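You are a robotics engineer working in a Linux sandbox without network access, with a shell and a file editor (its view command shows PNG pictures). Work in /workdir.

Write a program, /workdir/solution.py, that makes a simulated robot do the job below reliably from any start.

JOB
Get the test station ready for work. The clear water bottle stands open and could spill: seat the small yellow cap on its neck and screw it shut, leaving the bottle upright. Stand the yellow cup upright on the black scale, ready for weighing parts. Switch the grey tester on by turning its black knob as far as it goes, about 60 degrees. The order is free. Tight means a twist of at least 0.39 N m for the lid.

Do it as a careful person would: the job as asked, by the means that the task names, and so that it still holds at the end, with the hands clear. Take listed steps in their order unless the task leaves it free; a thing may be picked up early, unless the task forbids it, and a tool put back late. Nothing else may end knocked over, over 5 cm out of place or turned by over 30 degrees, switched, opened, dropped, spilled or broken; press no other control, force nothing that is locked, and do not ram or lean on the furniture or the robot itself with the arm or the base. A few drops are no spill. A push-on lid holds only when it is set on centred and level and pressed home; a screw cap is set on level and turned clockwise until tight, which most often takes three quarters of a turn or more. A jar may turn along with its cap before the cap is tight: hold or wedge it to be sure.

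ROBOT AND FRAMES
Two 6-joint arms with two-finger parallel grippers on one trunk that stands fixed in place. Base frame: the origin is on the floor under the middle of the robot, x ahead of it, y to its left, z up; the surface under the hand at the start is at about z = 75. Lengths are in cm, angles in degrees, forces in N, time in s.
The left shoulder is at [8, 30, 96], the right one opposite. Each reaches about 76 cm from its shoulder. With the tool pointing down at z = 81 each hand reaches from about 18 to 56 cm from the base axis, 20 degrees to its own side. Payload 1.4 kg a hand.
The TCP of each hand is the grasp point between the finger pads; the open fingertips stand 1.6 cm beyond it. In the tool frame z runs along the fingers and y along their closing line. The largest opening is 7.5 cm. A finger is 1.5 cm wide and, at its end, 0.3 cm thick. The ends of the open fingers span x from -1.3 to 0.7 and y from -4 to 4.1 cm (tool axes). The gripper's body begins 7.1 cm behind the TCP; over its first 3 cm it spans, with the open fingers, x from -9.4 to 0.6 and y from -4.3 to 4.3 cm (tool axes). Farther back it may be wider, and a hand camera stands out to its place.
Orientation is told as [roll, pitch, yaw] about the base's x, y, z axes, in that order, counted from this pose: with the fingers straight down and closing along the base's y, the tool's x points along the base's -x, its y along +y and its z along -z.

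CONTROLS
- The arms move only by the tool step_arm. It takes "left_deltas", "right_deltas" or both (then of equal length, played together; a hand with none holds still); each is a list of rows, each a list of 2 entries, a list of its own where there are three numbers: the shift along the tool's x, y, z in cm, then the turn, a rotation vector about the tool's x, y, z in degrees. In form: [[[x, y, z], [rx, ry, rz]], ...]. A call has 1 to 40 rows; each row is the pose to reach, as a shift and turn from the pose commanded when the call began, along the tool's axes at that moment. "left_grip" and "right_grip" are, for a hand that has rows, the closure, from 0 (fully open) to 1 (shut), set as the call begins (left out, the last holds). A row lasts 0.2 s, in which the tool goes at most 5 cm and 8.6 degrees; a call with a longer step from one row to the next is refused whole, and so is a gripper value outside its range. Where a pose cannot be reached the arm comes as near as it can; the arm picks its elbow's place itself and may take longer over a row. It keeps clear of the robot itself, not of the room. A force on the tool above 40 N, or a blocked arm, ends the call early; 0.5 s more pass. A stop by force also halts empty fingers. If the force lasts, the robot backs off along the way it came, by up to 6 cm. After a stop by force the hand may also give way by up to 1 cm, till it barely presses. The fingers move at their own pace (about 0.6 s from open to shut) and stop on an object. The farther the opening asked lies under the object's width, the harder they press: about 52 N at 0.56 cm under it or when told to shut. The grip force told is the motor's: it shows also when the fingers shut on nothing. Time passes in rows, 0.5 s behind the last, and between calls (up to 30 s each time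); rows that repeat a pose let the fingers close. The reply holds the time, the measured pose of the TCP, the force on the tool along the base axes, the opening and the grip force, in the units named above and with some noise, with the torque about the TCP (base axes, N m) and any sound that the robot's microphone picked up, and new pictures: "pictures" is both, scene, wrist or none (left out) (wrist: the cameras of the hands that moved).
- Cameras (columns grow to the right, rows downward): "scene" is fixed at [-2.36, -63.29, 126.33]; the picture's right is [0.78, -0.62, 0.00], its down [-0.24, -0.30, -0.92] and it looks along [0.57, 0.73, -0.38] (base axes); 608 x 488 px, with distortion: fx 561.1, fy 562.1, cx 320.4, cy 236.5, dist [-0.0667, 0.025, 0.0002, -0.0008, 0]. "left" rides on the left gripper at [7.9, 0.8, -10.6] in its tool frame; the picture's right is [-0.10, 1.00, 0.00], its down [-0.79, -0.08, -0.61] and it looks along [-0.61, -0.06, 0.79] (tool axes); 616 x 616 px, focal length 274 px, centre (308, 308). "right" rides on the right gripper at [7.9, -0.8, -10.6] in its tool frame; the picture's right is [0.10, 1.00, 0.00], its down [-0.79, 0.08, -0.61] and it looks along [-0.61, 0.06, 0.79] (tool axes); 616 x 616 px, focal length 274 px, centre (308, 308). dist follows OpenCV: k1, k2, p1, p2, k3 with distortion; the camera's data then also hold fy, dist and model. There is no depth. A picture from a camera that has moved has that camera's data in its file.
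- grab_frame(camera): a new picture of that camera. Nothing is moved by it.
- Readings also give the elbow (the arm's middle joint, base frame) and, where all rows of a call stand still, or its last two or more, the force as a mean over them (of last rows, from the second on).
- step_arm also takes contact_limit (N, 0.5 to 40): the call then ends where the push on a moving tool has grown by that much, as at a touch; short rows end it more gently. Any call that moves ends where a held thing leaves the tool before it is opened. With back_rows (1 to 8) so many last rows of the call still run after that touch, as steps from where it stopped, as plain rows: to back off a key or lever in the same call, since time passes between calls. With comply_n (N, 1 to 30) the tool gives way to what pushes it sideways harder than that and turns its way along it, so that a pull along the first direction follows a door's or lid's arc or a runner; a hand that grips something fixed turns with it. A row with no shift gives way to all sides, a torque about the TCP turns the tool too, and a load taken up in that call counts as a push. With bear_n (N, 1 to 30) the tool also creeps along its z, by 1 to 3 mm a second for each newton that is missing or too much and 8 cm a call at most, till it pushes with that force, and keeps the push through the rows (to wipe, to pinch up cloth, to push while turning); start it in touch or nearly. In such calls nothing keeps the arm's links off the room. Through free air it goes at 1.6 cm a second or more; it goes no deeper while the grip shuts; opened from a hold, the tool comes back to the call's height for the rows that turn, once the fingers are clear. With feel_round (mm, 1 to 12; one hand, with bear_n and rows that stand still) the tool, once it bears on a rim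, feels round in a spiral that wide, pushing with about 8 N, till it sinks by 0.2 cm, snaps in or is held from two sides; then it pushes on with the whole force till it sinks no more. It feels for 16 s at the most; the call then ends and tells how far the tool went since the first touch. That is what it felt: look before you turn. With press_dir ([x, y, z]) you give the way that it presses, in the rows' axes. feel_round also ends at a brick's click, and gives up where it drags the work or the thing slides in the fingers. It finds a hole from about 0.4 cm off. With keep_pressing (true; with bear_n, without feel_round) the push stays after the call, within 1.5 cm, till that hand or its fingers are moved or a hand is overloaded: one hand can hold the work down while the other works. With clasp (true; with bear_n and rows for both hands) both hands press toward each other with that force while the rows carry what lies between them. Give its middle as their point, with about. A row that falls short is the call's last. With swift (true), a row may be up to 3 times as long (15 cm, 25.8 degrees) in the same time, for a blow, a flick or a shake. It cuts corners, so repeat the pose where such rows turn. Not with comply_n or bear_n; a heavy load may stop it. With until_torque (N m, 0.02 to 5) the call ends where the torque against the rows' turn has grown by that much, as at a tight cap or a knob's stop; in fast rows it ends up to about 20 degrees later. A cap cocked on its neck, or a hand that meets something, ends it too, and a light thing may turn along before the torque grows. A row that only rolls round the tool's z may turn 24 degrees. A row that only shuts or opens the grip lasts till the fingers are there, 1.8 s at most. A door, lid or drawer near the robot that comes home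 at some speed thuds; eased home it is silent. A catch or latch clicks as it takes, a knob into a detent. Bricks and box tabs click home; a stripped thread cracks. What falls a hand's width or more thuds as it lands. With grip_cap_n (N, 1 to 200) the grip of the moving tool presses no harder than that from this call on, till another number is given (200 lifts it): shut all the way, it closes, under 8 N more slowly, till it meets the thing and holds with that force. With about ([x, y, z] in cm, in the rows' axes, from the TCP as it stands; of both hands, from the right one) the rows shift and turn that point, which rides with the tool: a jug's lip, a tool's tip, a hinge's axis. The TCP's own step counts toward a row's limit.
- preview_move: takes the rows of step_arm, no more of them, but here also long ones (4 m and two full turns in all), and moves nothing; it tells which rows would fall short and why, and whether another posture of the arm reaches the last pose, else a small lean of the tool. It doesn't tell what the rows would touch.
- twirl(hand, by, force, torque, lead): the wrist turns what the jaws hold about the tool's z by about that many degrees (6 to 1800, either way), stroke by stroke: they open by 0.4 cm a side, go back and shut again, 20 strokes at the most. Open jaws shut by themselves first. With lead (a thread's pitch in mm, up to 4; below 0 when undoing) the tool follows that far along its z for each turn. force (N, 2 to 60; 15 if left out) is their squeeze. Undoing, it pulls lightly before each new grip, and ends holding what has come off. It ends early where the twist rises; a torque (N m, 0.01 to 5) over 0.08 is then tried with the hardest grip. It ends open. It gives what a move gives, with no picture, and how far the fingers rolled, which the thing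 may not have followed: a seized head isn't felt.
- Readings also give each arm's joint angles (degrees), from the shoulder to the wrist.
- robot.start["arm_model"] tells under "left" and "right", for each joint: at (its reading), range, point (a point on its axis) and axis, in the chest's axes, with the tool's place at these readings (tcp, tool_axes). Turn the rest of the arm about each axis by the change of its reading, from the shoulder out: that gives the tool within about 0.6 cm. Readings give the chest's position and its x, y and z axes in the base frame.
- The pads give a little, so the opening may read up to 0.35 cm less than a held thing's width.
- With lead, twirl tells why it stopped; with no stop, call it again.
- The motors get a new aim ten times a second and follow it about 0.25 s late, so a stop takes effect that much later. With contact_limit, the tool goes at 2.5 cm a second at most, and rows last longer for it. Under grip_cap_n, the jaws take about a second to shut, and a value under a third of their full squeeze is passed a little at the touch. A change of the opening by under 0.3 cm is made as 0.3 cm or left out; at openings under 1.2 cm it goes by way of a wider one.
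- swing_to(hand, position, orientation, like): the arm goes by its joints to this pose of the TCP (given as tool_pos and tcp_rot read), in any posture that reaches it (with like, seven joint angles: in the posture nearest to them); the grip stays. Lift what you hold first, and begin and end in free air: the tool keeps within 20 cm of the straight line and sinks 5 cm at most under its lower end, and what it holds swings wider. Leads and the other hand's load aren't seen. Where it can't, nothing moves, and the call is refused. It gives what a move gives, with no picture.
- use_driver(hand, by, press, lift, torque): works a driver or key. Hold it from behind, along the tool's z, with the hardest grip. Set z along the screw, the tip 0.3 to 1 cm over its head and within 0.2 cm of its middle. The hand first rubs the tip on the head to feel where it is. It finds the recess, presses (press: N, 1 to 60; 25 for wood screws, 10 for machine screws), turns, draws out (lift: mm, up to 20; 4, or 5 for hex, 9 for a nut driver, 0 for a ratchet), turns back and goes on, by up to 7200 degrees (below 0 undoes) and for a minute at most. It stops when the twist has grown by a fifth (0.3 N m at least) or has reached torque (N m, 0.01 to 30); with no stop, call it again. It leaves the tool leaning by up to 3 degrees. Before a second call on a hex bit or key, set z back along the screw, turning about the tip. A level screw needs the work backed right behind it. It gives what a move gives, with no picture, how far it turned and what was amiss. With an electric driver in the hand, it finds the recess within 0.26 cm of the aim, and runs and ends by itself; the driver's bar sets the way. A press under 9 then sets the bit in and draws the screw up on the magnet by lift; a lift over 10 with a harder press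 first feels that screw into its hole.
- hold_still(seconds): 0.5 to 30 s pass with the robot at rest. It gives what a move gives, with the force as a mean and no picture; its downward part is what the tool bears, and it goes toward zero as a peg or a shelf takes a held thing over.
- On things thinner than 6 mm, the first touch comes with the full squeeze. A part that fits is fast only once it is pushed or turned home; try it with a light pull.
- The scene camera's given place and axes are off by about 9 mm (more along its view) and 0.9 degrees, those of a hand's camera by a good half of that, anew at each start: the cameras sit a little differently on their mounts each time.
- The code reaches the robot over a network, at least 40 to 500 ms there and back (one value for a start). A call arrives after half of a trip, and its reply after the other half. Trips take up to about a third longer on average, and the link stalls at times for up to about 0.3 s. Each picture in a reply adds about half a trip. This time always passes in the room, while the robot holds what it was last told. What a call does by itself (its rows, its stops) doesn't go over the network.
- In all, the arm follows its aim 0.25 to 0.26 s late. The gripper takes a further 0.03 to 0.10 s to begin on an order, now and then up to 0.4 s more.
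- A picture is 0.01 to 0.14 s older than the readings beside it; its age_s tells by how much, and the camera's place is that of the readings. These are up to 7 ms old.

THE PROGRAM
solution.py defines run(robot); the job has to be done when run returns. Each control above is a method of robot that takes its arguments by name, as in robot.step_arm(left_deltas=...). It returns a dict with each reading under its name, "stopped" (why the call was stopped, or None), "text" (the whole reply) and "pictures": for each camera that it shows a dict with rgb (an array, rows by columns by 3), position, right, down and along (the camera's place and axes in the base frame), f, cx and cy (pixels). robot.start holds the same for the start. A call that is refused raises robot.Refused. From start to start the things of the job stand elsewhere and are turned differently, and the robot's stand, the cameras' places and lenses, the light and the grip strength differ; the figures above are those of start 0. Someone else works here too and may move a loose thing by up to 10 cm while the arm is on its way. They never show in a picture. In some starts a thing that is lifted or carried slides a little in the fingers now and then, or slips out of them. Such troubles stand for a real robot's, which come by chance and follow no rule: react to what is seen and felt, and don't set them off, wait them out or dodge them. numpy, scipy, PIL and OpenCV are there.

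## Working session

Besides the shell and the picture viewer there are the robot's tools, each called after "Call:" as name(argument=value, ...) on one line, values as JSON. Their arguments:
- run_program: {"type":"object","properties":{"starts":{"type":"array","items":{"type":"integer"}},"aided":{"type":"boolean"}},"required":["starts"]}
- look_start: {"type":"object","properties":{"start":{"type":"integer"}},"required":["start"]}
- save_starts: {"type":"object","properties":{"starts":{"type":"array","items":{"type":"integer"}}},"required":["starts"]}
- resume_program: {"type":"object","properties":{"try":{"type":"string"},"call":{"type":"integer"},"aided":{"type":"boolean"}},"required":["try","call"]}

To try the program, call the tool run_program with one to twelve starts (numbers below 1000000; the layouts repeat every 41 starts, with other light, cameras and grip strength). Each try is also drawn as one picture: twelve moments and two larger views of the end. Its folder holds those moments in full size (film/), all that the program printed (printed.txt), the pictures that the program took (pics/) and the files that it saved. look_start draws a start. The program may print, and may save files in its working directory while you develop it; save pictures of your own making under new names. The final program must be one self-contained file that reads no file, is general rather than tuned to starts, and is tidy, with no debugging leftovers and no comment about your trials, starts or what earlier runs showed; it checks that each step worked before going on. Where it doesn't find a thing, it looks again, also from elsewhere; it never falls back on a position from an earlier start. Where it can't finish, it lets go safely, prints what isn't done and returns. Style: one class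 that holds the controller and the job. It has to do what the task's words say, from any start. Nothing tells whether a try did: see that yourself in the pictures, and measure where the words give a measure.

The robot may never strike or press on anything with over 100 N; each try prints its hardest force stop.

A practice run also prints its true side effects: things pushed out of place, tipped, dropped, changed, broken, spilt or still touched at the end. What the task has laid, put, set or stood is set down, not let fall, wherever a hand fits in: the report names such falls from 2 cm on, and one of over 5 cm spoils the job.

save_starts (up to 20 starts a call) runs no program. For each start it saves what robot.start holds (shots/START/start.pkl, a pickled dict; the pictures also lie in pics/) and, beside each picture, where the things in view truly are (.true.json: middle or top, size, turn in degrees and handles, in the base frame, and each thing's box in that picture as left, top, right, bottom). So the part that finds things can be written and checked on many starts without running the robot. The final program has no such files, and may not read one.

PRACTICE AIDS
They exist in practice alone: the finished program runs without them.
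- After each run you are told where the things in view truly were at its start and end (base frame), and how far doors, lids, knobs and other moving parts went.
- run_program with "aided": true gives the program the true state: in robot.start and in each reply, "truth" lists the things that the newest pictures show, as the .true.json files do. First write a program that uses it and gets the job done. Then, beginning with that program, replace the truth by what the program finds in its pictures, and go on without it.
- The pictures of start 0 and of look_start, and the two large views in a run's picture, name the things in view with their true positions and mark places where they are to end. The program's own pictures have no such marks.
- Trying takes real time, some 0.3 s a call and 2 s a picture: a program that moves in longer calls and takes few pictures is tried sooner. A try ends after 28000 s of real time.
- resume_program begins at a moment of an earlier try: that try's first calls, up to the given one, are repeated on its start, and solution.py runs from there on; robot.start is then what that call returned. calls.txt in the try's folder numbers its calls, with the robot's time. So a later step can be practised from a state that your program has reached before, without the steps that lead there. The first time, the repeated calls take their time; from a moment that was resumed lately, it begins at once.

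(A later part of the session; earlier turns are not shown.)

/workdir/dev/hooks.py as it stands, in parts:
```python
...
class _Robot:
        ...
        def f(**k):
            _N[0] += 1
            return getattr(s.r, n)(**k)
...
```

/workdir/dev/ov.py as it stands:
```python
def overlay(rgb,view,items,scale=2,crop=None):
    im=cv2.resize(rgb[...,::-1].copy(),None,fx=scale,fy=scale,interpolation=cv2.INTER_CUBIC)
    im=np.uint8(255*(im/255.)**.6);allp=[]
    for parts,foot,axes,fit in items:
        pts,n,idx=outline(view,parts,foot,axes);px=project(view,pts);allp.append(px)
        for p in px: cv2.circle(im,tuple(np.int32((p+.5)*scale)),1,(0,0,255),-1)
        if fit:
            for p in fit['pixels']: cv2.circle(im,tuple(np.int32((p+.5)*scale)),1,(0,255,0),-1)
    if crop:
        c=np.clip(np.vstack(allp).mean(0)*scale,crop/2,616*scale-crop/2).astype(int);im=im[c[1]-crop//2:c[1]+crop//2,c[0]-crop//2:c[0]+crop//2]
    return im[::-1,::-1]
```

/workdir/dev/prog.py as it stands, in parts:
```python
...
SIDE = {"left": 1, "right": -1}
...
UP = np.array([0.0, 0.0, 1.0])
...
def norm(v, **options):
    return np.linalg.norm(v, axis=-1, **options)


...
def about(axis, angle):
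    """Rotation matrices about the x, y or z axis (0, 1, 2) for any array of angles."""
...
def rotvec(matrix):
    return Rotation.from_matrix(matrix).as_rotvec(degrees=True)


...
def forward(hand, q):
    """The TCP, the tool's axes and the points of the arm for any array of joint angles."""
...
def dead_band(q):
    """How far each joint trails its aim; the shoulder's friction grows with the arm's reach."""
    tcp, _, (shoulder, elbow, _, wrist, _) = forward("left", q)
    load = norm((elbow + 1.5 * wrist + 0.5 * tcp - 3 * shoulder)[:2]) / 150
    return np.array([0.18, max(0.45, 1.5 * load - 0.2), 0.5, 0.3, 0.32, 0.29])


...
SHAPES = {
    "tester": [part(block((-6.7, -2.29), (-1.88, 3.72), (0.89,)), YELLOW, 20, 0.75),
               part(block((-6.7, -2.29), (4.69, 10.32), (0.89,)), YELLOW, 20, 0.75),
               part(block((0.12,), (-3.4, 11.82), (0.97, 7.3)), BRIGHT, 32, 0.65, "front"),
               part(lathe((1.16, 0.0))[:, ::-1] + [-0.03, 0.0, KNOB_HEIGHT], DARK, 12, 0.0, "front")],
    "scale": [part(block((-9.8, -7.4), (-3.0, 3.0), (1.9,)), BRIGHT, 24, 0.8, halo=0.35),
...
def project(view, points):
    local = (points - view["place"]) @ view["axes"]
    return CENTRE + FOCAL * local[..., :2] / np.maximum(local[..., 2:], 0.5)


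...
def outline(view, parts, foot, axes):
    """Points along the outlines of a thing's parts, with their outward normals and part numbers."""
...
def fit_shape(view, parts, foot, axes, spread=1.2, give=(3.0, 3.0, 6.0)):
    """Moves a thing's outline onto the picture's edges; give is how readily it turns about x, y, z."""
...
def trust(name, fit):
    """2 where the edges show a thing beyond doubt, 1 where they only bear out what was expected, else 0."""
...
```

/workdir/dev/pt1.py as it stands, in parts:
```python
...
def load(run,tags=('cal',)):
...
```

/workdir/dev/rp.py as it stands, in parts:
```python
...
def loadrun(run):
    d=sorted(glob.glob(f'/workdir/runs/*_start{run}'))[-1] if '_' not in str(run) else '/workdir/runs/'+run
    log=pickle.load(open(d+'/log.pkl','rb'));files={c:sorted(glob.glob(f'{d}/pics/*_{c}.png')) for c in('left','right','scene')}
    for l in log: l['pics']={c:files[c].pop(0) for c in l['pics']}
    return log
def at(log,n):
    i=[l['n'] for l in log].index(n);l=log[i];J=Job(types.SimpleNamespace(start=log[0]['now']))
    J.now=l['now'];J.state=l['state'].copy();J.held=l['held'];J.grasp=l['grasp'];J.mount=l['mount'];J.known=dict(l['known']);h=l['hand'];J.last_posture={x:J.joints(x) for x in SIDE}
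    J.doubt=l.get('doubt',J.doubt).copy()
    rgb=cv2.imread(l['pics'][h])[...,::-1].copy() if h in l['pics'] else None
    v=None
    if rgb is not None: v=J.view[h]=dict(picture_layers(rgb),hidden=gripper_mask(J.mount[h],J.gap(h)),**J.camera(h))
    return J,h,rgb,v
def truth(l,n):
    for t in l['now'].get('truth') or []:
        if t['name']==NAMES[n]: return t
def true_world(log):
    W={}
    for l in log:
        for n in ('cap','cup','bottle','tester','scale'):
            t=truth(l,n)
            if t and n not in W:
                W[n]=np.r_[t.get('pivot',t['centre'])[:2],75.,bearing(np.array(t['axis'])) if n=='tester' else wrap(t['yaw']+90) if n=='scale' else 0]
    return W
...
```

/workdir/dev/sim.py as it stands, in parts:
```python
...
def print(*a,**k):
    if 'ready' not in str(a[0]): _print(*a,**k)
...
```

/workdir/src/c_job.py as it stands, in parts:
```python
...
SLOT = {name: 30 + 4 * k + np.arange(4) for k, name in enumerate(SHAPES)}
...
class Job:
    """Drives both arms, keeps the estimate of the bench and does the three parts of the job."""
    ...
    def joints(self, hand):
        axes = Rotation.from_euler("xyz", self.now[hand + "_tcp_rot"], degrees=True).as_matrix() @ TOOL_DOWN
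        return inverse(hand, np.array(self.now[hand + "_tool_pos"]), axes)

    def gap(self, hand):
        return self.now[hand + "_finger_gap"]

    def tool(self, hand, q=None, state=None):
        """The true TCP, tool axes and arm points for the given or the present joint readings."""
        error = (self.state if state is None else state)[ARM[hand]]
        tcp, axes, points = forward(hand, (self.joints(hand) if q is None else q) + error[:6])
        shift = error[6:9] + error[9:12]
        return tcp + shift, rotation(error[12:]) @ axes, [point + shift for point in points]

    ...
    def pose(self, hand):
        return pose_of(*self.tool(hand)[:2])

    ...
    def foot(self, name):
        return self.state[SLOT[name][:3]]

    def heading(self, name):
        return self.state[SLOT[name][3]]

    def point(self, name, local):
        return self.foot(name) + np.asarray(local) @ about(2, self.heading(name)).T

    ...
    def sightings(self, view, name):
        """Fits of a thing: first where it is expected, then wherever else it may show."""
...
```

View /tmp/k.png

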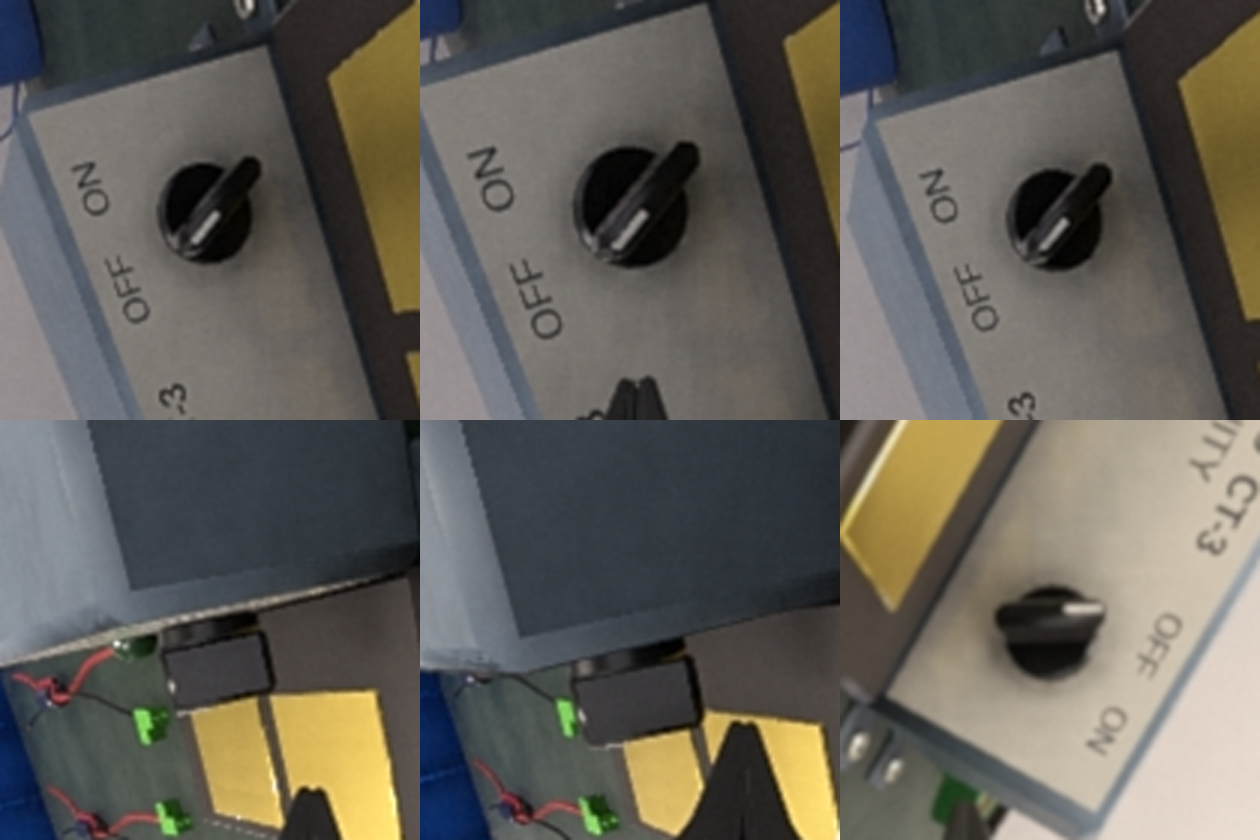

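```bash
cd /workdir && cat > /tmp/a.py <<'EOF'
exec(open('/workdir/dev/rp.py').read())
for run in ('026_start234','026_start205','026_start231'):
    log=pickle.load(open(f'/workdir/runs/{run}/log.pkl','rb'));J=Job(types.SimpleNamespace(start=log[0]['now']))
    for h in SIDE:
        X=[];Y=[]
        for l in log[1:]:
            if l['hand']!=h: continue
            J.now=l['now'];q=J.joints(h)
            if q[2]<45: continue
            p,R,_=forward(h,np.vstack([q,q+1e-3*np.eye(6)]))
            Jv=(p[1:]-p[0])/1e-3*180/np.pi/100;Jw=rotvec(R[1:]@R[0].T)/1e-3
            tau=Jv@l['now'][h+'_ft_force']+Jw@l['now'][h+'_torque']
            X.append(l['aim'][h]-q);Y.append(-tau)
        X=np.array(X);Y=np.array(Y)
        if len(X)<10: continue
        print(run,h,len(X))
        for i in range(6):
            A=np.c_[X[:,i],np.ones(len(X))];c=np.linalg.lstsq(A,Y[:,i],rcond=None)[0]
            print('   ',i,'K Nm/deg %.3f (%.0f Nm/rad) off %.2f res %.2f  x range %.1f %.1f'%(c[0],c[0]*57.3,c[1],(A@c-Y[:,i]).std(),X[:,i].min(),X[:,i].max()))
EOF
python3 /tmp/a.py
```

```text
026_start234 left 339
    0 K Nm/deg 1.402 (80 Nm/rad) off 0.10 res 0.45  x range -1.9 0.5
    1 K Nm/deg 1.056 (61 Nm/rad) off -0.08 res 0.41  x range -1.2 3.4
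    2 K Nm/deg 0.920 (53 Nm/rad) off -0.08 res 0.36  x range -1.4 0.6
    3 K Nm/deg 0.010 (1 Nm/rad) off -0.14 res 0.27  x range -1.9 1.2
    4 K Nm/deg 0.648 (37 Nm/rad) off 0.06 res 0.25  x range -2.4 0.9
    5 K Nm/deg 0.050 (3 Nm/rad) off -0.05 res 0.06  x range -0.8 0.8
026_start234 right 43
    0 K Nm/deg 0.843 (48 Nm/rad) off 0.00 res 0.21  x range -0.4 0.3
    1 K Nm/deg 0.547 (31 Nm/rad) off -0.35 res 0.71  x range -1.3 1.0
    2 K Nm/deg 1.437 (82 Nm/rad) off -0.29 res 0.85  x range -0.9 0.9
    3 K Nm/deg -0.386 (-22 Nm/rad) off -0.44 res 0.75  x range -1.6 1.2
    4 K Nm/deg -0.141 (-8 Nm/rad) off -0.05 res 0.17  x range -0.6 0.6
    5 K Nm/deg 0.082 (5 Nm/rad) off -0.01 res 0.06  x range -1.0 0.4
026_start205 left 73
    0 K Nm/deg 1.293 (74 Nm/rad) off 0.02 res 0.70  x range -0.4 0.6
    1 K Nm/deg 0.154 (9 Nm/rad) off -0.04 res 0.81  x range -1.4 2.1
    2 K Nm/deg 1.182 (68 Nm/rad) off -0.10 res 1.31  x range -1.4 1.0
    3 K Nm/deg -0.314 (-18 Nm/rad) off -0.23 res 1.20  x range -1.2 1.5
    4 K Nm/deg -0.197 (-11 Nm/rad) off 0.01 res 0.26  x range -1.7 0.7
    5 K Nm/deg 0.190 (11 Nm/rad) off -0.01 res 0.18  x range -0.5 4.2
026_start205 right 68
    0 K Nm/deg 1.088 (62 Nm/rad) off -0.01 res 0.31  x range -0.5 0.4
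    1 K Nm/deg 0.572 (33 Nm/rad) off -0.04 res 0.80  x range -1.3 1.1
    2 K Nm/deg 1.144 (66 Nm/rad) off 0.03 res 1.00  x range -1.1 0.7
    3 K Nm/deg -0.294 (-17 Nm/rad) off -0.14 res 0.81  x range -1.0 0.9
    4 K Nm/deg 0.043 (2 Nm/rad) off -0.02 res 0.15  x range -0.5 0.6
    5 K Nm/deg 0.122 (7 Nm/rad) off -0.01 res 0.06  x range -0.5 0.6
026_start231 left 40
    0 K Nm/deg 1.002 (57 Nm/rad) off -0.00 res 0.49  x range -0.5 0.5
    1 K Nm/deg -0.576 (-33 Nm/rad) off -0.30 res 0.67  x range -1.1 1.1
    2 K Nm/deg 2.382 (136 Nm/rad) off -0.26 res 1.04  x range -1.3 1.0
    3 K Nm/deg -1.135 (-65 Nm/rad) off -0.41 res 0.95  x range -1.0 1.1
    4 K Nm/deg 0.052 (3 Nm/rad) off 0.01 res 0.27  x range -0.6 0.6
    5 K Nm/deg 0.196 (11 Nm/rad) off -0.02 res 0.10  x range -0.4 0.5
026_start231 right 106
    0 K Nm/deg 0.837 (48 Nm/rad) off 0.08 res 0.36  x range -0.6 0.4
    1 K Nm/deg 0.404 (23 Nm/rad) off -0.27 res 0.83  x range -1.2 1.0
    2 K Nm/deg 1.575 (90 Nm/rad) off 0.04 res 0.89  x range -1.6 0.9
    3 K Nm/deg -0.562 (-32 Nm/rad) off -0.20 res 0.79  x range -1.1 1.7
    4 K Nm/deg 0.159 (9 Nm/rad) off -0.01 res 0.18  x range -0.6 0.6
    5 K Nm/deg 0.159 (9 Nm/rad) off 0.01 res 0.07  x range -0.7 0.8
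```

```bash
cd /workdir && cat > /tmp/a.py <<'EOF'
exec(open('/workdir/dev/rp.py').read())
import re
from scipy.optimize import least_squares
rows=[]
for d in sorted(glob.glob('/workdir/runs/02[136]_start*')):
    log=pickle.load(open(d+'/log.pkl','rb'));J=Job(types.SimpleNamespace(start=log[0]['now']))
    for l in log[1:]:
        h=l['hand'];J.now=l['now'];q=J.joints(h);e=l['aim'][h]-q
        if J.gap(h)>0.1 or l['held'][h] or l['pics']: continue
        if np.any(abs(e)>dead_band(q)+0.8) and forward(h,q)[0][2]<83:
            p,R,_=forward(h,np.vstack([q,q+1e-3*np.eye(6)]));p=p+1.3*R[:,:,2]
            Jv=(p[1:]-p[0])/1e-3*180/np.pi/100
            rows.append((d[-12:],l['n'],e,e-np.clip(e,-dead_band(q),dead_band(q)),Jv,np.array(l['now'][h+'_ft_force'])))
seen={}
for r in rows:
    seen[r[0]]=seen.get(r[0],0)+1
rows=[r for i,r in enumerate(rows) if '234' not in r[0] or i%8==0]
def res(k,show=False):
    K=np.r_[1.4,1.4,1.4,k[0],k[0],k[0]];out=[]
    for d,n,e,x,Jv,F in rows:
        A=Jv/K[:,None];f=np.linalg.lstsq(A,x,rcond=None)[0];out+=list(A@f-x)
        if show: print(d,n,e,'F',-f.round(1),'read',F,'res',A@f-x)
    return out
s=least_squares(res,[.4]);print(s.x,s.x*57.3);res(s.x,True)
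EOF
python3 /tmp/a.py
```

```text
[4922.51] [282059.75]
021_start231 56 [-0.16  1.1  -1.32  1.21 -0.03 -0.22] F [-8.8 -2.3  2.3] read [-7.  -2.4  2.5] res [-0.    0.    0.   -0.91  0.    0.  ]
021_start231 58 [ 0.24  1.53 -2.78  1.15  0.4   0.9 ] F [-45.5 -12.7  12.6] read [-10.1  -4.5   2.7] res [ 0.   -0.    0.   -0.85 -0.08 -0.61]
026_start231 39 [ 0.38  1.37 -2.39  0.17  0.46  0.71] F [-34.   -9.8   9.4] read [-8.9 -3.2  2.5] res [ 0.    0.   -0.   -0.   -0.13 -0.42]
026_start231 50 [ 0.31  1.28 -2.22  0.38 -0.07  0.4 ] F [-30.6  -8.8   8.1] read [-9.6 -3.6  3.2] res [-0.   -0.    0.   -0.08  0.   -0.11]
026_start234 61 [-1.56 -0.99  0.05 -0.38 -1.24 -0.49] F [ 0.1  3.4 -0.3] read [ 0.9  3.8 -2.2] res [-0.   -0.    0.    0.08  0.92  0.2 ]
026_start234 125 [-1.59 -1.05 -0.03 -0.34 -1.73 -0.48] F [ 0.3  3.5 -0.6] read [ 1.4  5.4 -2.4] res [-0.   -0.    0.    0.04  1.41  0.19]
026_start234 263 [-1.57 -0.94 -0.03 -0.53 -1.47 -0.76] F [-0.1  3.5 -0.2] read [ 2.4  4.6 -2.6] res [-0.   -0.    0.    0.23  1.15  0.47]
026_start234 327 [-1.61 -1.11 -0.07 -0.01 -1.22 -0.24] F [ 0.5  3.5 -0.8] read [ 1.4  4.4 -2.1] res [-0.  -0.   0.  -0.   0.9 -0. ]
026_start235 34 [ 0.31  1.08 -1.92  0.04 -0.24  0.49] F [-18.9  -6.8   5.8] read [-5.2 -1.7  1.3] res [-0.   0.  -0.  -0.   0.  -0.2]
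026_start235 66 [ 0.06 -1.28  1.12 -1.2  -0.22  0.14] F [ 5.2  1.9 -1.9] read [ 6.1  1.5 -2.7] res [ 0.  -0.  -0.   0.9 -0.  -0. ]
```

```bash
cd /workdir && cat > /tmp/a.py <<'EOF'
exec(open('/workdir/dev/rp.py').read())
for d in sys.argv[1:]:
    log=pickle.load(open(f'/workdir/runs/{d}/log.pkl','rb'));J=Job(types.SimpleNamespace(start=log[0]['now']));print(d)
    for l in log[1:80]:
        h=l['hand'];J.now=l['now'];J.state=l['state'];q=J.joints(h);e=l['aim'][h]-q
        if J.gap(h)>0.1: continue
        p,R,_=J.tool(h);tip=(p+1.6*R[:,2]-J.point('tester',4*UP))@about(2,J.heading('tester'))
        t=truth(l,'tester')
        if norm(tip)<3.2 and tip[0]>-1.6: print(l['n'],'tip',tip,'e',e,'F',np.array(l['now'][h+'_ft_force'])@about(2,J.heading('tester')),[x for x in l['now']['text'].split('\n') if 'click' in x or 'sound' in x])
        elif l['pics'] and t and norm(tip)>4: print(l['n'],'   knob',t['now'])
EOF
python3 /tmp/a.py 026_start235 026_start231 026_start205 023_start205 023_start221 023_start233
```

```text
026_start235
27    knob 0.0
29    knob 0.0
31    knob 0.0
32 tip [-0.91 -2.51 -1.15] e [-0.13  0.69 -0.39  0.56  0.25  0.05] F [-3.93 -7.12  1.9 ] []
33 tip [-1.03 -2.51 -1.08] e [ 0.04 -0.57 -0.67  0.42 -0.45  0.08] F [ 1.5   2.75 -1.1 ] []
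34 tip [-0.96  0.08 -2.23] e [ 0.31  1.08 -1.92  0.04 -0.24  0.49] F [-2.5  -4.86  1.3 ] []
38    knob 1.1
40    knob 1.1
43    knob 1.1
44 tip [-0.91 -2.54 -1.07] e [-0.19  0.65 -0.62  0.96  0.44 -0.36] F [ -4.79 -12.07   5.3 ] []
45 tip [-0.98 -2.53 -0.99] e [ 0.02 -1.12 -0.07 -0.34 -0.2  -0.23] F [ 0.57  0.56 -1.5 ] []
46 tip [-1.   -2.46 -0.71] e [-0.02 -1.16 -0.21  0.04 -0.17  0.27] F [ 1.85  1.97 -3.3 ] []
47 tip [-0.87 -2.51 -0.72] e [-0.16 -1.17  0.    0.46  0.41  0.18] F [ 0.65  3.18 -2.9 ] []
48 tip [-0.67 -0.09 -2.1 ] e [ 0.47  0.74 -1.11 -0.8   0.36  0.61] F [-2.  -4.8  1.4] []
52    knob 25.1
54    knob 25.1
59    knob 25.1
60 tip [-0.96 -2.56 -1.4 ] e [-0.29  0.6  -0.28  0.53  0.68 -0.46] F [-3.7  -6.35  1.1 ] []
61 tip [-0.76 -2.53 -1.13] e [-0.15 -0.9   0.06 -0.26 -0.38 -0.21] F [ 1.72  4.38 -2.6 ] []
62 tip [-1.04 -2.5  -1.27] e [ 0.04 -0.88 -0.08  0.4  -0.18 -0.06] F [ 1.14  2.54 -2.6 ] []
63 tip [-0.78 -2.64 -1.26] e [-0.02 -0.86 -0.11  0.38 -0.22 -0.03] F [ 0.94  3.89 -1.6 ] []
64 tip [-0.83  0.4  -1.84] e [ 0.19  0.28  0.45 -0.99  0.27  0.27] F [0.57 0.56 1.4 ] ['heard: click']
68    knob 60.0
026_start231
27    knob 0.0
29    knob 0.0
34    knob 0.0
35 tip [-1.19 -2.63 -1.31] e [-0.44  0.89 -0.92  0.79  0.4  -0.45] F [-4.73 -6.3   1.9 ] []
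36 tip [-0.78 -2.45 -0.85] e [-0.22  0.64 -0.13 -0.08  0.07 -0.15] F [-0.92 -0.78  1.9 ] []
37 tip [-1.03 -2.49 -1.13] e [ 0.09  0.63 -0.23  0.77 -0.49  0.04] F [-1.27 -2.41  1.  ] []
38 tip [-0.99 -2.53 -1.11] e [ 0.07  0.65 -0.31  0.84 -0.39  0.37] F [-0.07  0.64  0.2 ] []
39 tip [-0.71 -0.11 -2.19] e [ 0.38  1.37 -2.39  0.17  0.46  0.71] F [-4.02 -8.56  2.5 ] []
42    knob 39.2
43    knob 39.2
48    knob 39.2
49 tip [-0.99 -2.52 -0.96] e [-0.46  0.96 -0.85  0.65  0.56 -0.75] F [ -6.62 -10.48   3.7 ] []
50 tip [-0.88  0.17 -1.95] e [ 0.31  1.28 -2.22  0.38 -0.07  0.4 ] F [-4.22 -9.34  3.2 ] ['heard: click']
53    knob 60.0
026_start205
30    knob 0.0
33    knob 0.0
37    knob 0.0
38 tip [-1.21 -2.31 -1.26] e [-0.27  0.8  -0.82  0.86  0.21 -0.2 ] F [-2.65 -5.81  2.  ] []
39 tip [-1.   -2.17 -0.8 ] e [-0.26 -0.52 -0.43 -0.32 -0.2  -0.11] F [-1.62 -1.21 -1.7 ] []
40 tip [-1.03 -2.27 -0.97] e [-0.27 -0.55 -0.42  0.79 -0.09  0.31] F [-0.49 -0.07 -0.8 ] []
41 tip [-0.95  0.37 -1.83] e [ 0.35  0.88 -0.82 -0.83  0.17  0.24] F [-2.63 -9.35  3.4 ] ['heard: click']
46    knob 60.0
023_start205
49    knob 0.0
52    knob 0.0
53 tip [-0.93 -2.38 -1.22] e [-0.22  0.77 -0.46  0.33 -0.12 -0.52] F [-4.   -5.89  2.5 ] []
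54 tip [-0.73 -2.55 -1.07] e [-0.29 -0.66 -0.38 -0.08  0.02 -0.26] F [-0.99  0.84 -1.3 ] []
55 tip [-0.7   0.19 -1.98] e [ 0.3   0.75 -1.17 -0.08  0.48  0.58] F [-2.93 -6.66  2.1 ] []
58    knob 60.0
023_start221
48    knob 0.0
50    knob 0.0
51 tip [-0.94 -2.42 -0.89] e [-0.22  0.99 -0.84  0.86  0.17 -0.05] F [-2.54 -4.1   3.  ] []
52 tip [-0.75  0.11 -1.87] e [ 0.3   0.62 -0.71 -0.78  0.44  0.49] F [-2.68 -9.05  2.  ] ['heard: click']
55    knob 60.0
023_start233
```

```bash
cd /workdir && cat dev/ov.py; cat > /tmp/a.py <<'EOF'
exec(open('/workdir/dev/rp.py').read())
ims=[]
for run,ns in (('026_start231',(99,106)),('026_start205',(88,92))):
    log=loadrun(run)
    for n in ns:
        J,h,rgb,v=at(log,n);im=rgb[...,::-1].copy()
        p,_,_=outline(v,SHAPES['bottle'],J.foot('bottle'),np.eye(3))
        for x in project(v,p): cv2.circle(im,tuple(int(round(a)) for a in x),1,(255,0,0),-1)
        for k,f in enumerate(J.sightings(v,'bottle')):
            print(run,n,k,f['foot'],f['support'],f['shown'],round(f['range']),trust('bottle',f),rotvec(f['axes']),truth([l for l in log if l['n']==n][0],'bottle')['centre'])
            for x in f['pixels']: cv2.circle(im,tuple(int(round(a)) for a in x),1,(0,0,255) if k==0 else (0,255,0),-1)
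        ims.append(im)
cv2.imwrite('/tmp/k.png',np.vstack([np.hstack(ims[:2]),np.hstack(ims[2:])]))
EOF
python3 /tmp/a.py
```

```text
def overlay(rgb,view,items,scale=2,crop=None):
    im=cv2.resize(rgb[...,::-1].copy(),None,fx=scale,fy=scale,interpolation=cv2.INTER_CUBIC)
    im=np.uint8(255*(im/255.)**.6);allp=[]
    for parts,foot,axes,fit in items:
        pts,n,idx=outline(view,parts,foot,axes);px=project(view,pts);allp.append(px)
        for p in px: cv2.circle(im,tuple(np.int32((p+.5)*scale)),1,(0,0,255),-1)
        if fit:
            for p in fit['pixels']: cv2.circle(im,tuple(np.int32((p+.5)*scale)),1,(0,255,0),-1)
    if crop:
        c=np.clip(np.vstack(allp).mean(0)*scale,crop/2,616*scale-crop/2).astype(int);im=im[c[1]-crop//2:c[1]+crop//2,c[0]-crop//2:c[0]+crop//2]
    return im[::-1,::-1]
026_start231 99 0 [59.31 24.55 74.98] [0.   0.81 1.  ] [0. 1. 1.] 23 1 [ 2.86 -0.76 -0.47] [58.5, 23.3, 85.6]
026_start231 99 1 [59.28 24.44 75.36] [0.   0.78 0.92] [0. 1. 1.] 23 1 [ 2.37 -0.68 -0.47] [58.5, 23.3, 85.6]
026_start231 99 2 [56.72 20.59 74.86] [0.   0.78 0.92] [0. 1. 1.] 17 2 [ 3.97 -1.94 -0.04] [58.5, 23.3, 85.6]
026_start231 106 0 [55.19 18.25 75.03] [0.   0.63 0.83] [0. 1. 1.] 23 1 [ 1.15 -0.62 -0.05] [58.5, 23.3, 85.6]
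026_start231 106 1 [56.81 20.7  74.83] [0.   0.82 1.  ] [0. 1. 1.] 23 1 [ 1.37 -0.19  0.11] [58.5, 23.3, 85.6]
026_start231 106 2 [54.17 16.53 74.81] [0.   0.56 0.92] [0. 1. 1.] 16 2 [ 2.04 -2.48  0.02] [58.5, 23.3, 85.6]
026_start205 88 0 [60.68  9.87 74.76] [0.   0.82 0.77] [0. 1. 1.] 22 2 [ 0.96  0.56 -0.73] [60.7, 9.7, 85.6]
026_start205 88 1 [60.68  9.87 74.76] [0.   0.82 0.77] [0. 1. 1.] 22 2 [ 0.98  0.55 -0.4 ] [60.7, 9.7, 85.6]
026_start205 88 2 [57.11  7.56 76.41] [0.   0.63 0.5 ] [0. 1. 1.] 15 2 [3.27 0.23 0.08] [60.7, 9.7, 85.6]
026_start205 92 0 [61.49 10.13 75.16] [0.   0.81 0.69] [0. 1. 1.] 18 2 [ 6.42 -5.23  0.38] [60.7, 9.7, 85.6]
026_start205 92 1 [61.24  9.92 75.38] [0.   0.74 0.58] [0. 1. 1.] 18 2 [ 4.64 -3.23  0.19] [60.7, 9.7, 85.6]
```

View /tmp/k.png

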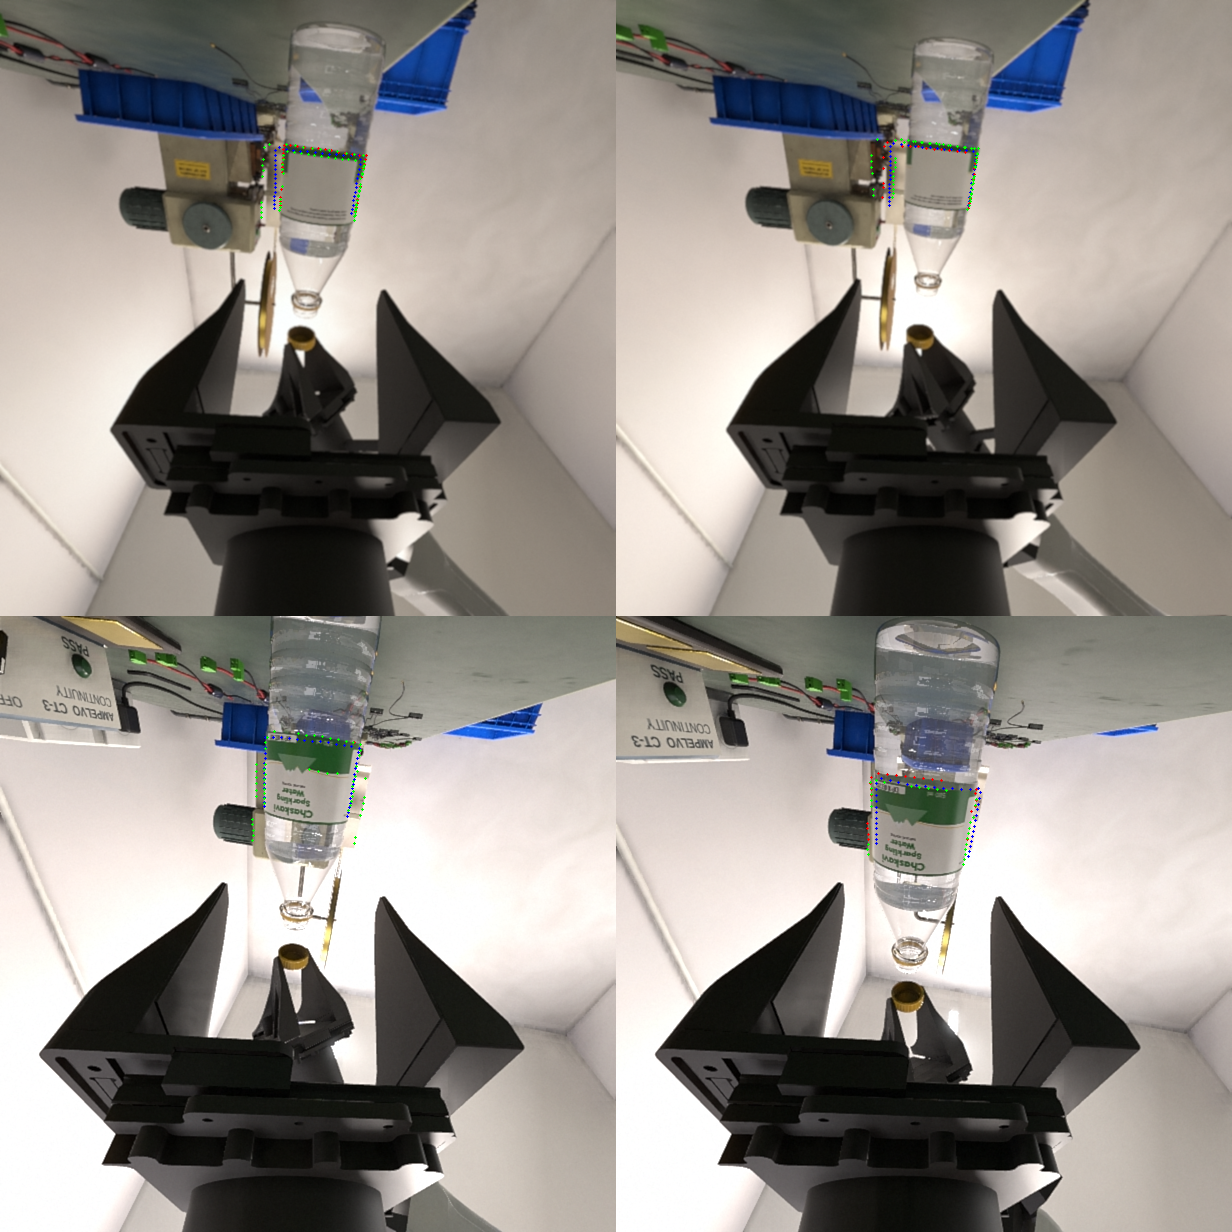

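```bash
cd /workdir && cat > /tmp/a.py <<'EOF'
exec(open('/workdir/dev/rp.py').read())
ims=[]
for run in sorted(glob.glob('/workdir/runs/02[136]_start*')):
    run=run.split('/')[-1];log=loadrun(run);W=true_world(log);c=0
    for l in log[1:]:
        if not l['pics'] or l['held'][l['hand']]!='cap': continue
        J,h,rgb,v=at(log,l['n']);z=J.pose(h)[2]
        if z<100 or norm(J.pose(h)[:2]-W['bottle'][:2])>3 or c>1: continue
        c+=1;im=rgb[...,::-1].copy();J.state[SLOT['bottle']]=W['bottle']
        for nm in('bottle','neck'):
          for sp in(.6,2.):
            f=fit_shape(v,SHAPES[nm],W['bottle'][:3],np.eye(3),sp)
            if f: print(run,l['n'],nm,f['foot']-W['bottle'][:3],f['support'],f['shown'],round(f['range']),trust(nm,f))
            if f and nm=='bottle' and sp<1:
                for x in f['pixels']: cv2.circle(im,tuple(int(round(a)) for a in x),1,(0,0,255),-1)
        ims.append(im[:400,108:508])
while len(ims)%3: ims.append(ims[0]*0)
cv2.imwrite('/tmp/k.png',np.vstack([np.hstack(ims[i:i+3]) for i in range(0,min(len(ims),6),3)]))
EOF
python3 /tmp/a.py; grep -v "head pan" runs/026_start234/log.txt | awk '{if ($1+0>0) n=$1+0} n>=190 && n<=240' | grep -v "route\| go " | cut -c1-200
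```

```text
023_start205 85 bottle [ 1.41  0.42 -0.24] [1.   0.22 0.  ] [1.   1.   0.14] 19 0
023_start205 85 bottle [ 1.01  0.88 -0.22] [1.   0.16 0.  ] [1.   1.   0.14] 19 0
023_start205 85 neck [ 1.06  0.58 -0.12] [1.] [1.] 16 2
023_start205 85 neck [ 1.06  0.58 -0.12] [1.] [1.] 16 2
023_start233 80 bottle [-0.93 -0.17 -0.06] [0.86 0.67 0.  ] [1.   0.35 0.  ] 19 1
023_start233 80 bottle [ 3.71  0.82 -0.86] [0.64 0.43 0.33] [1.   1.   0.43] 19 0
023_start233 80 neck [0.29 0.54 0.24] [1.] [1.] 15 2
023_start233 80 neck [0.32 0.53 0.25] [1.] [1.] 15 2
026_start205 99 bottle [ 1.32  0.2  -0.17] [1.   0.67 0.  ] [1.   0.56 0.  ] 18 2
026_start205 99 bottle [ 1.31  0.21 -0.18] [1.   0.67 0.  ] [1.   0.56 0.  ] 18 2
026_start205 99 neck [ 1.13  0.59 -0.06] [1.] [1.] 15 2
026_start205 99 neck [ 1.13  0.59 -0.06] [1.] [1.] 15 2
026_start231 100 bottle [0.8  0.14 0.08] [1. 1. 0.] [1.   0.06 0.  ] 18 1
026_start231 100 bottle [ 1.81 -0.41 -0.59] [0.68 1.   0.  ] [1.   0.19 0.  ] 18 0
026_start231 100 neck [0.76 0.15 0.22] [1.] [1.] 14 2
026_start231 100 neck [0.74 0.13 0.22] [1.] [1.] 14 2
026_start231 118 bottle [0.88 0.05 0.03] [1. 1. 0.] [1.   0.12 0.  ] 18 1
026_start231 118 bottle [ 1.79 -0.31  0.1 ] [1. 1. 0.] [1.   0.33 0.  ] 18 1
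026_start231 118 neck [0.61 0.12 0.12] [1.] [1.] 14 2
026_start231 118 neck [0.61 0.12 0.12] [1.] [1.] 14 2
026_start234 216 bottle [ 0.08  0.3  -0.13] [1. 1. 0.] [1.   0.35 0.  ] 20 1
026_start234 216 bottle [ 0.54 -0.31 -0.11] [1.   0.88 0.  ] [1.  0.5 0. ] 20 1
026_start234 216 neck [0.46 0.11 0.04] [1.] [1.] 16 2
026_start234 216 neck [0.46 0.11 0.04] [1.] [1.] 16 2
== let_go right
192 405s grip r 4.5 -> 4.51 0.0
194  look r cup[0.01 -0.22] tester[0.13 0.02] | cup:1.0:4 cup:1.0:4 tester:0.7:5 tester:0.7:6
== close_bottle
== fetch_cap
 plan no arm can take the cap to the 5.7 
    left [-0.7 0.  1.8 0. 42.  0. ] -27.9
== take left cap [-0.65 0.  1.78 0.  42.  0. ] -27.93319221939348
197 418s grip l 4.7 -> 4.72 0.0
199  look l cap[0.1 0.1] tester[0.11 0.03] | cap:1.0:8 cap:1.0:9 tester:0.6:8 tester:0.6:12 scale:0.8:40 scale:0.8:62 scale:0.8:38 scale:0.8:58 cup:1.0:4 cup:1.0:15 cup:1.0:4 cup:1.0:15
202  look l cap[0.1 0.1] tester[0.11 0.02] | cap:1.0:18 cap:1.0:19 tester:0.3:8 tester:0.3:9 cup:0.8:1 cup:0.8:14
207 437s grip l 0.0 -> 3.08 21.4
209  look l scale[64.1 3. ] | scale:0.7:4 scale:0.7:9
   true cap [35.4, 33.9, 80.0] -90.0 1 
209  grasp cap sup [1.] [0.5] centre [0.79 0.39 0.21] was [0.09 0.29 1.42] true [0.27 -0.13 1.33] turn [-2.1 -0.2 -2. ]
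 plan the bottle is not within reach 4.4 
    left 46.6 109.5 -35.1 -100.1
== take right bottle [0. 0. 11. 0. 85. 0.] 109.49514530606329
213 451s grip r 7.5 -> 7.49 0.1
215  look r bottle[1.1 -5.27] | bottle:0.0:8 bottle:0.0:600
   true cap [23.9, 14.4, 100.5] -98.0 5 
!! take the bottle has been moved
216  look l cup[0.14 -0.05] scale[0.09 -0.01] tester[0.12 0.05] | tester:0.8:10 tester:0.8:10 scale:0.8:6 scale:0.8:9 cup:1.0:7 cup:1.0:10
   true cap [23.9, 14.4, 100.5] -98.0 5 
216  grasp cap sup [0.83] [0.57] centre [0.12 0.09 1.4 ] was [0.13 0.09 1.38] true [0.55 -0.08 1.28] turn [3. -0.1 3.2]
== close_bottle
 plan the bottle is not within reach 4.6 
    left 43.1 105.6 -42.1 -107.1
== take right bottle [0. 0. 11. 0. 85. 0.] 105.62346459311298
221 476s grip r 7.5 -> 7.49 0.1
223  look r bottle[1.53 -10.19] | bottle:0.0:4 bottle:0.0:580
   true cap [25.2, 9.2, 99.9] -104.0 1 
!! take the bottle has been moved
224  look l cup[0.16 -0.03] scale[0.11 -0.01] tester[0.13 0.06] | scale:0.8:7 scale:0.8:8 cup:1.0:5 cup:1.0:5 tester:0.0:4 tester:0.0:5
   true cap [25.2, 9.2, 99.9] -104.0 1 
224  grasp cap sup [0.96] [0.57] centre [0.  0.05 1.54] was [0.11 0.08 1.37] true [0.4 -0.07 1.28] turn [-0.4 -0.6 0.6]
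== close_bottle
 plan the bottle is not within reach inf 
!! close_bottle the bottle is not within reach of both arms
225  look l cup[0.17 -0.05] scale[0.11 -0.02] tester[0.14 0.05] | scale:0.8:6 scale:0.8:6 cup:1.0:5 cup:1.0:6 tester:0.0:4 tester:0.0:4
   true cap [25.2, 9.2, 99.9] -104.0 1 
225  grasp cap sup [0.96] [0.57] centre [-0.02 0.06 1.58] was [0.1 0.09 1.37] true [0.38 -0.08 1.31] turn [-0.4 -0.9 0.8]
== close_bottle
 plan the bottle is not within reach inf 
!! close_bottle the bottle is not within reach of both arms
226  look l cup[0.17 -0.05] scale[0.11 -0.02] tester[0.14 0.05] | scale:0.8:4 scale:0.8:5 cup:1.0:6 cup:1.0:5 tester:0.0:4 tester:0.0:5
   true cap [25.2, 9.2, 99.9] -104.0 1 
226  grasp cap sup [0.96] [0.57] centre [-0.  0.05 1.56] was [0.11 0.07 1.37] true [0.35 -0.1  1.35] turn [-0.2 -0.7 0.8]
== put_down left
 plan the cap can't be set down as i 1.6 
    [35.1 34.1 75. ] 38.0
231  look l tester[0.14 0.06] | tester:0.9:10 tester:0.9:11
   true cap [35.0, 33.8, 77.9] -25.0 1 
231  grasp cap sup [1.] [0.57] centre [0.  -0.02 1.5 ] was [0.09 0.  1.35] true [0.3 -0.11 1.46] turn [-0.6 -0.1 0.1]
 plan the cap can't be set down as i 1.6 
    [35.1 34.1 75. ] 38.0
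232  look l tester[0.14 0.06] | tester:0.8:8 tester:0.8:8
   true cap [34.9, 33.8, 77.9] -25.0 1 
232  grasp cap sup [1.] [0.57] centre [0.06 -0.01 1.41] was [0.1 0.  1.35] true [0.35 -0.08 1.46] turn [-0.8 0.2 -0.1]
== let_go left
235 514s grip l 4.7 -> 4.62 0.2
237  look l cap[0.09 0.24] tester[0.15 0.05] | tester:0.8:6 tester:0.8:7 cap:1.0:18 cap:1.0:18
== switch_on
 plan no arm reaches the knob 4.6 
    left 1 [-22. 65. -85.]
240 531s grip l 0.0 -> 0.0 13.9
```

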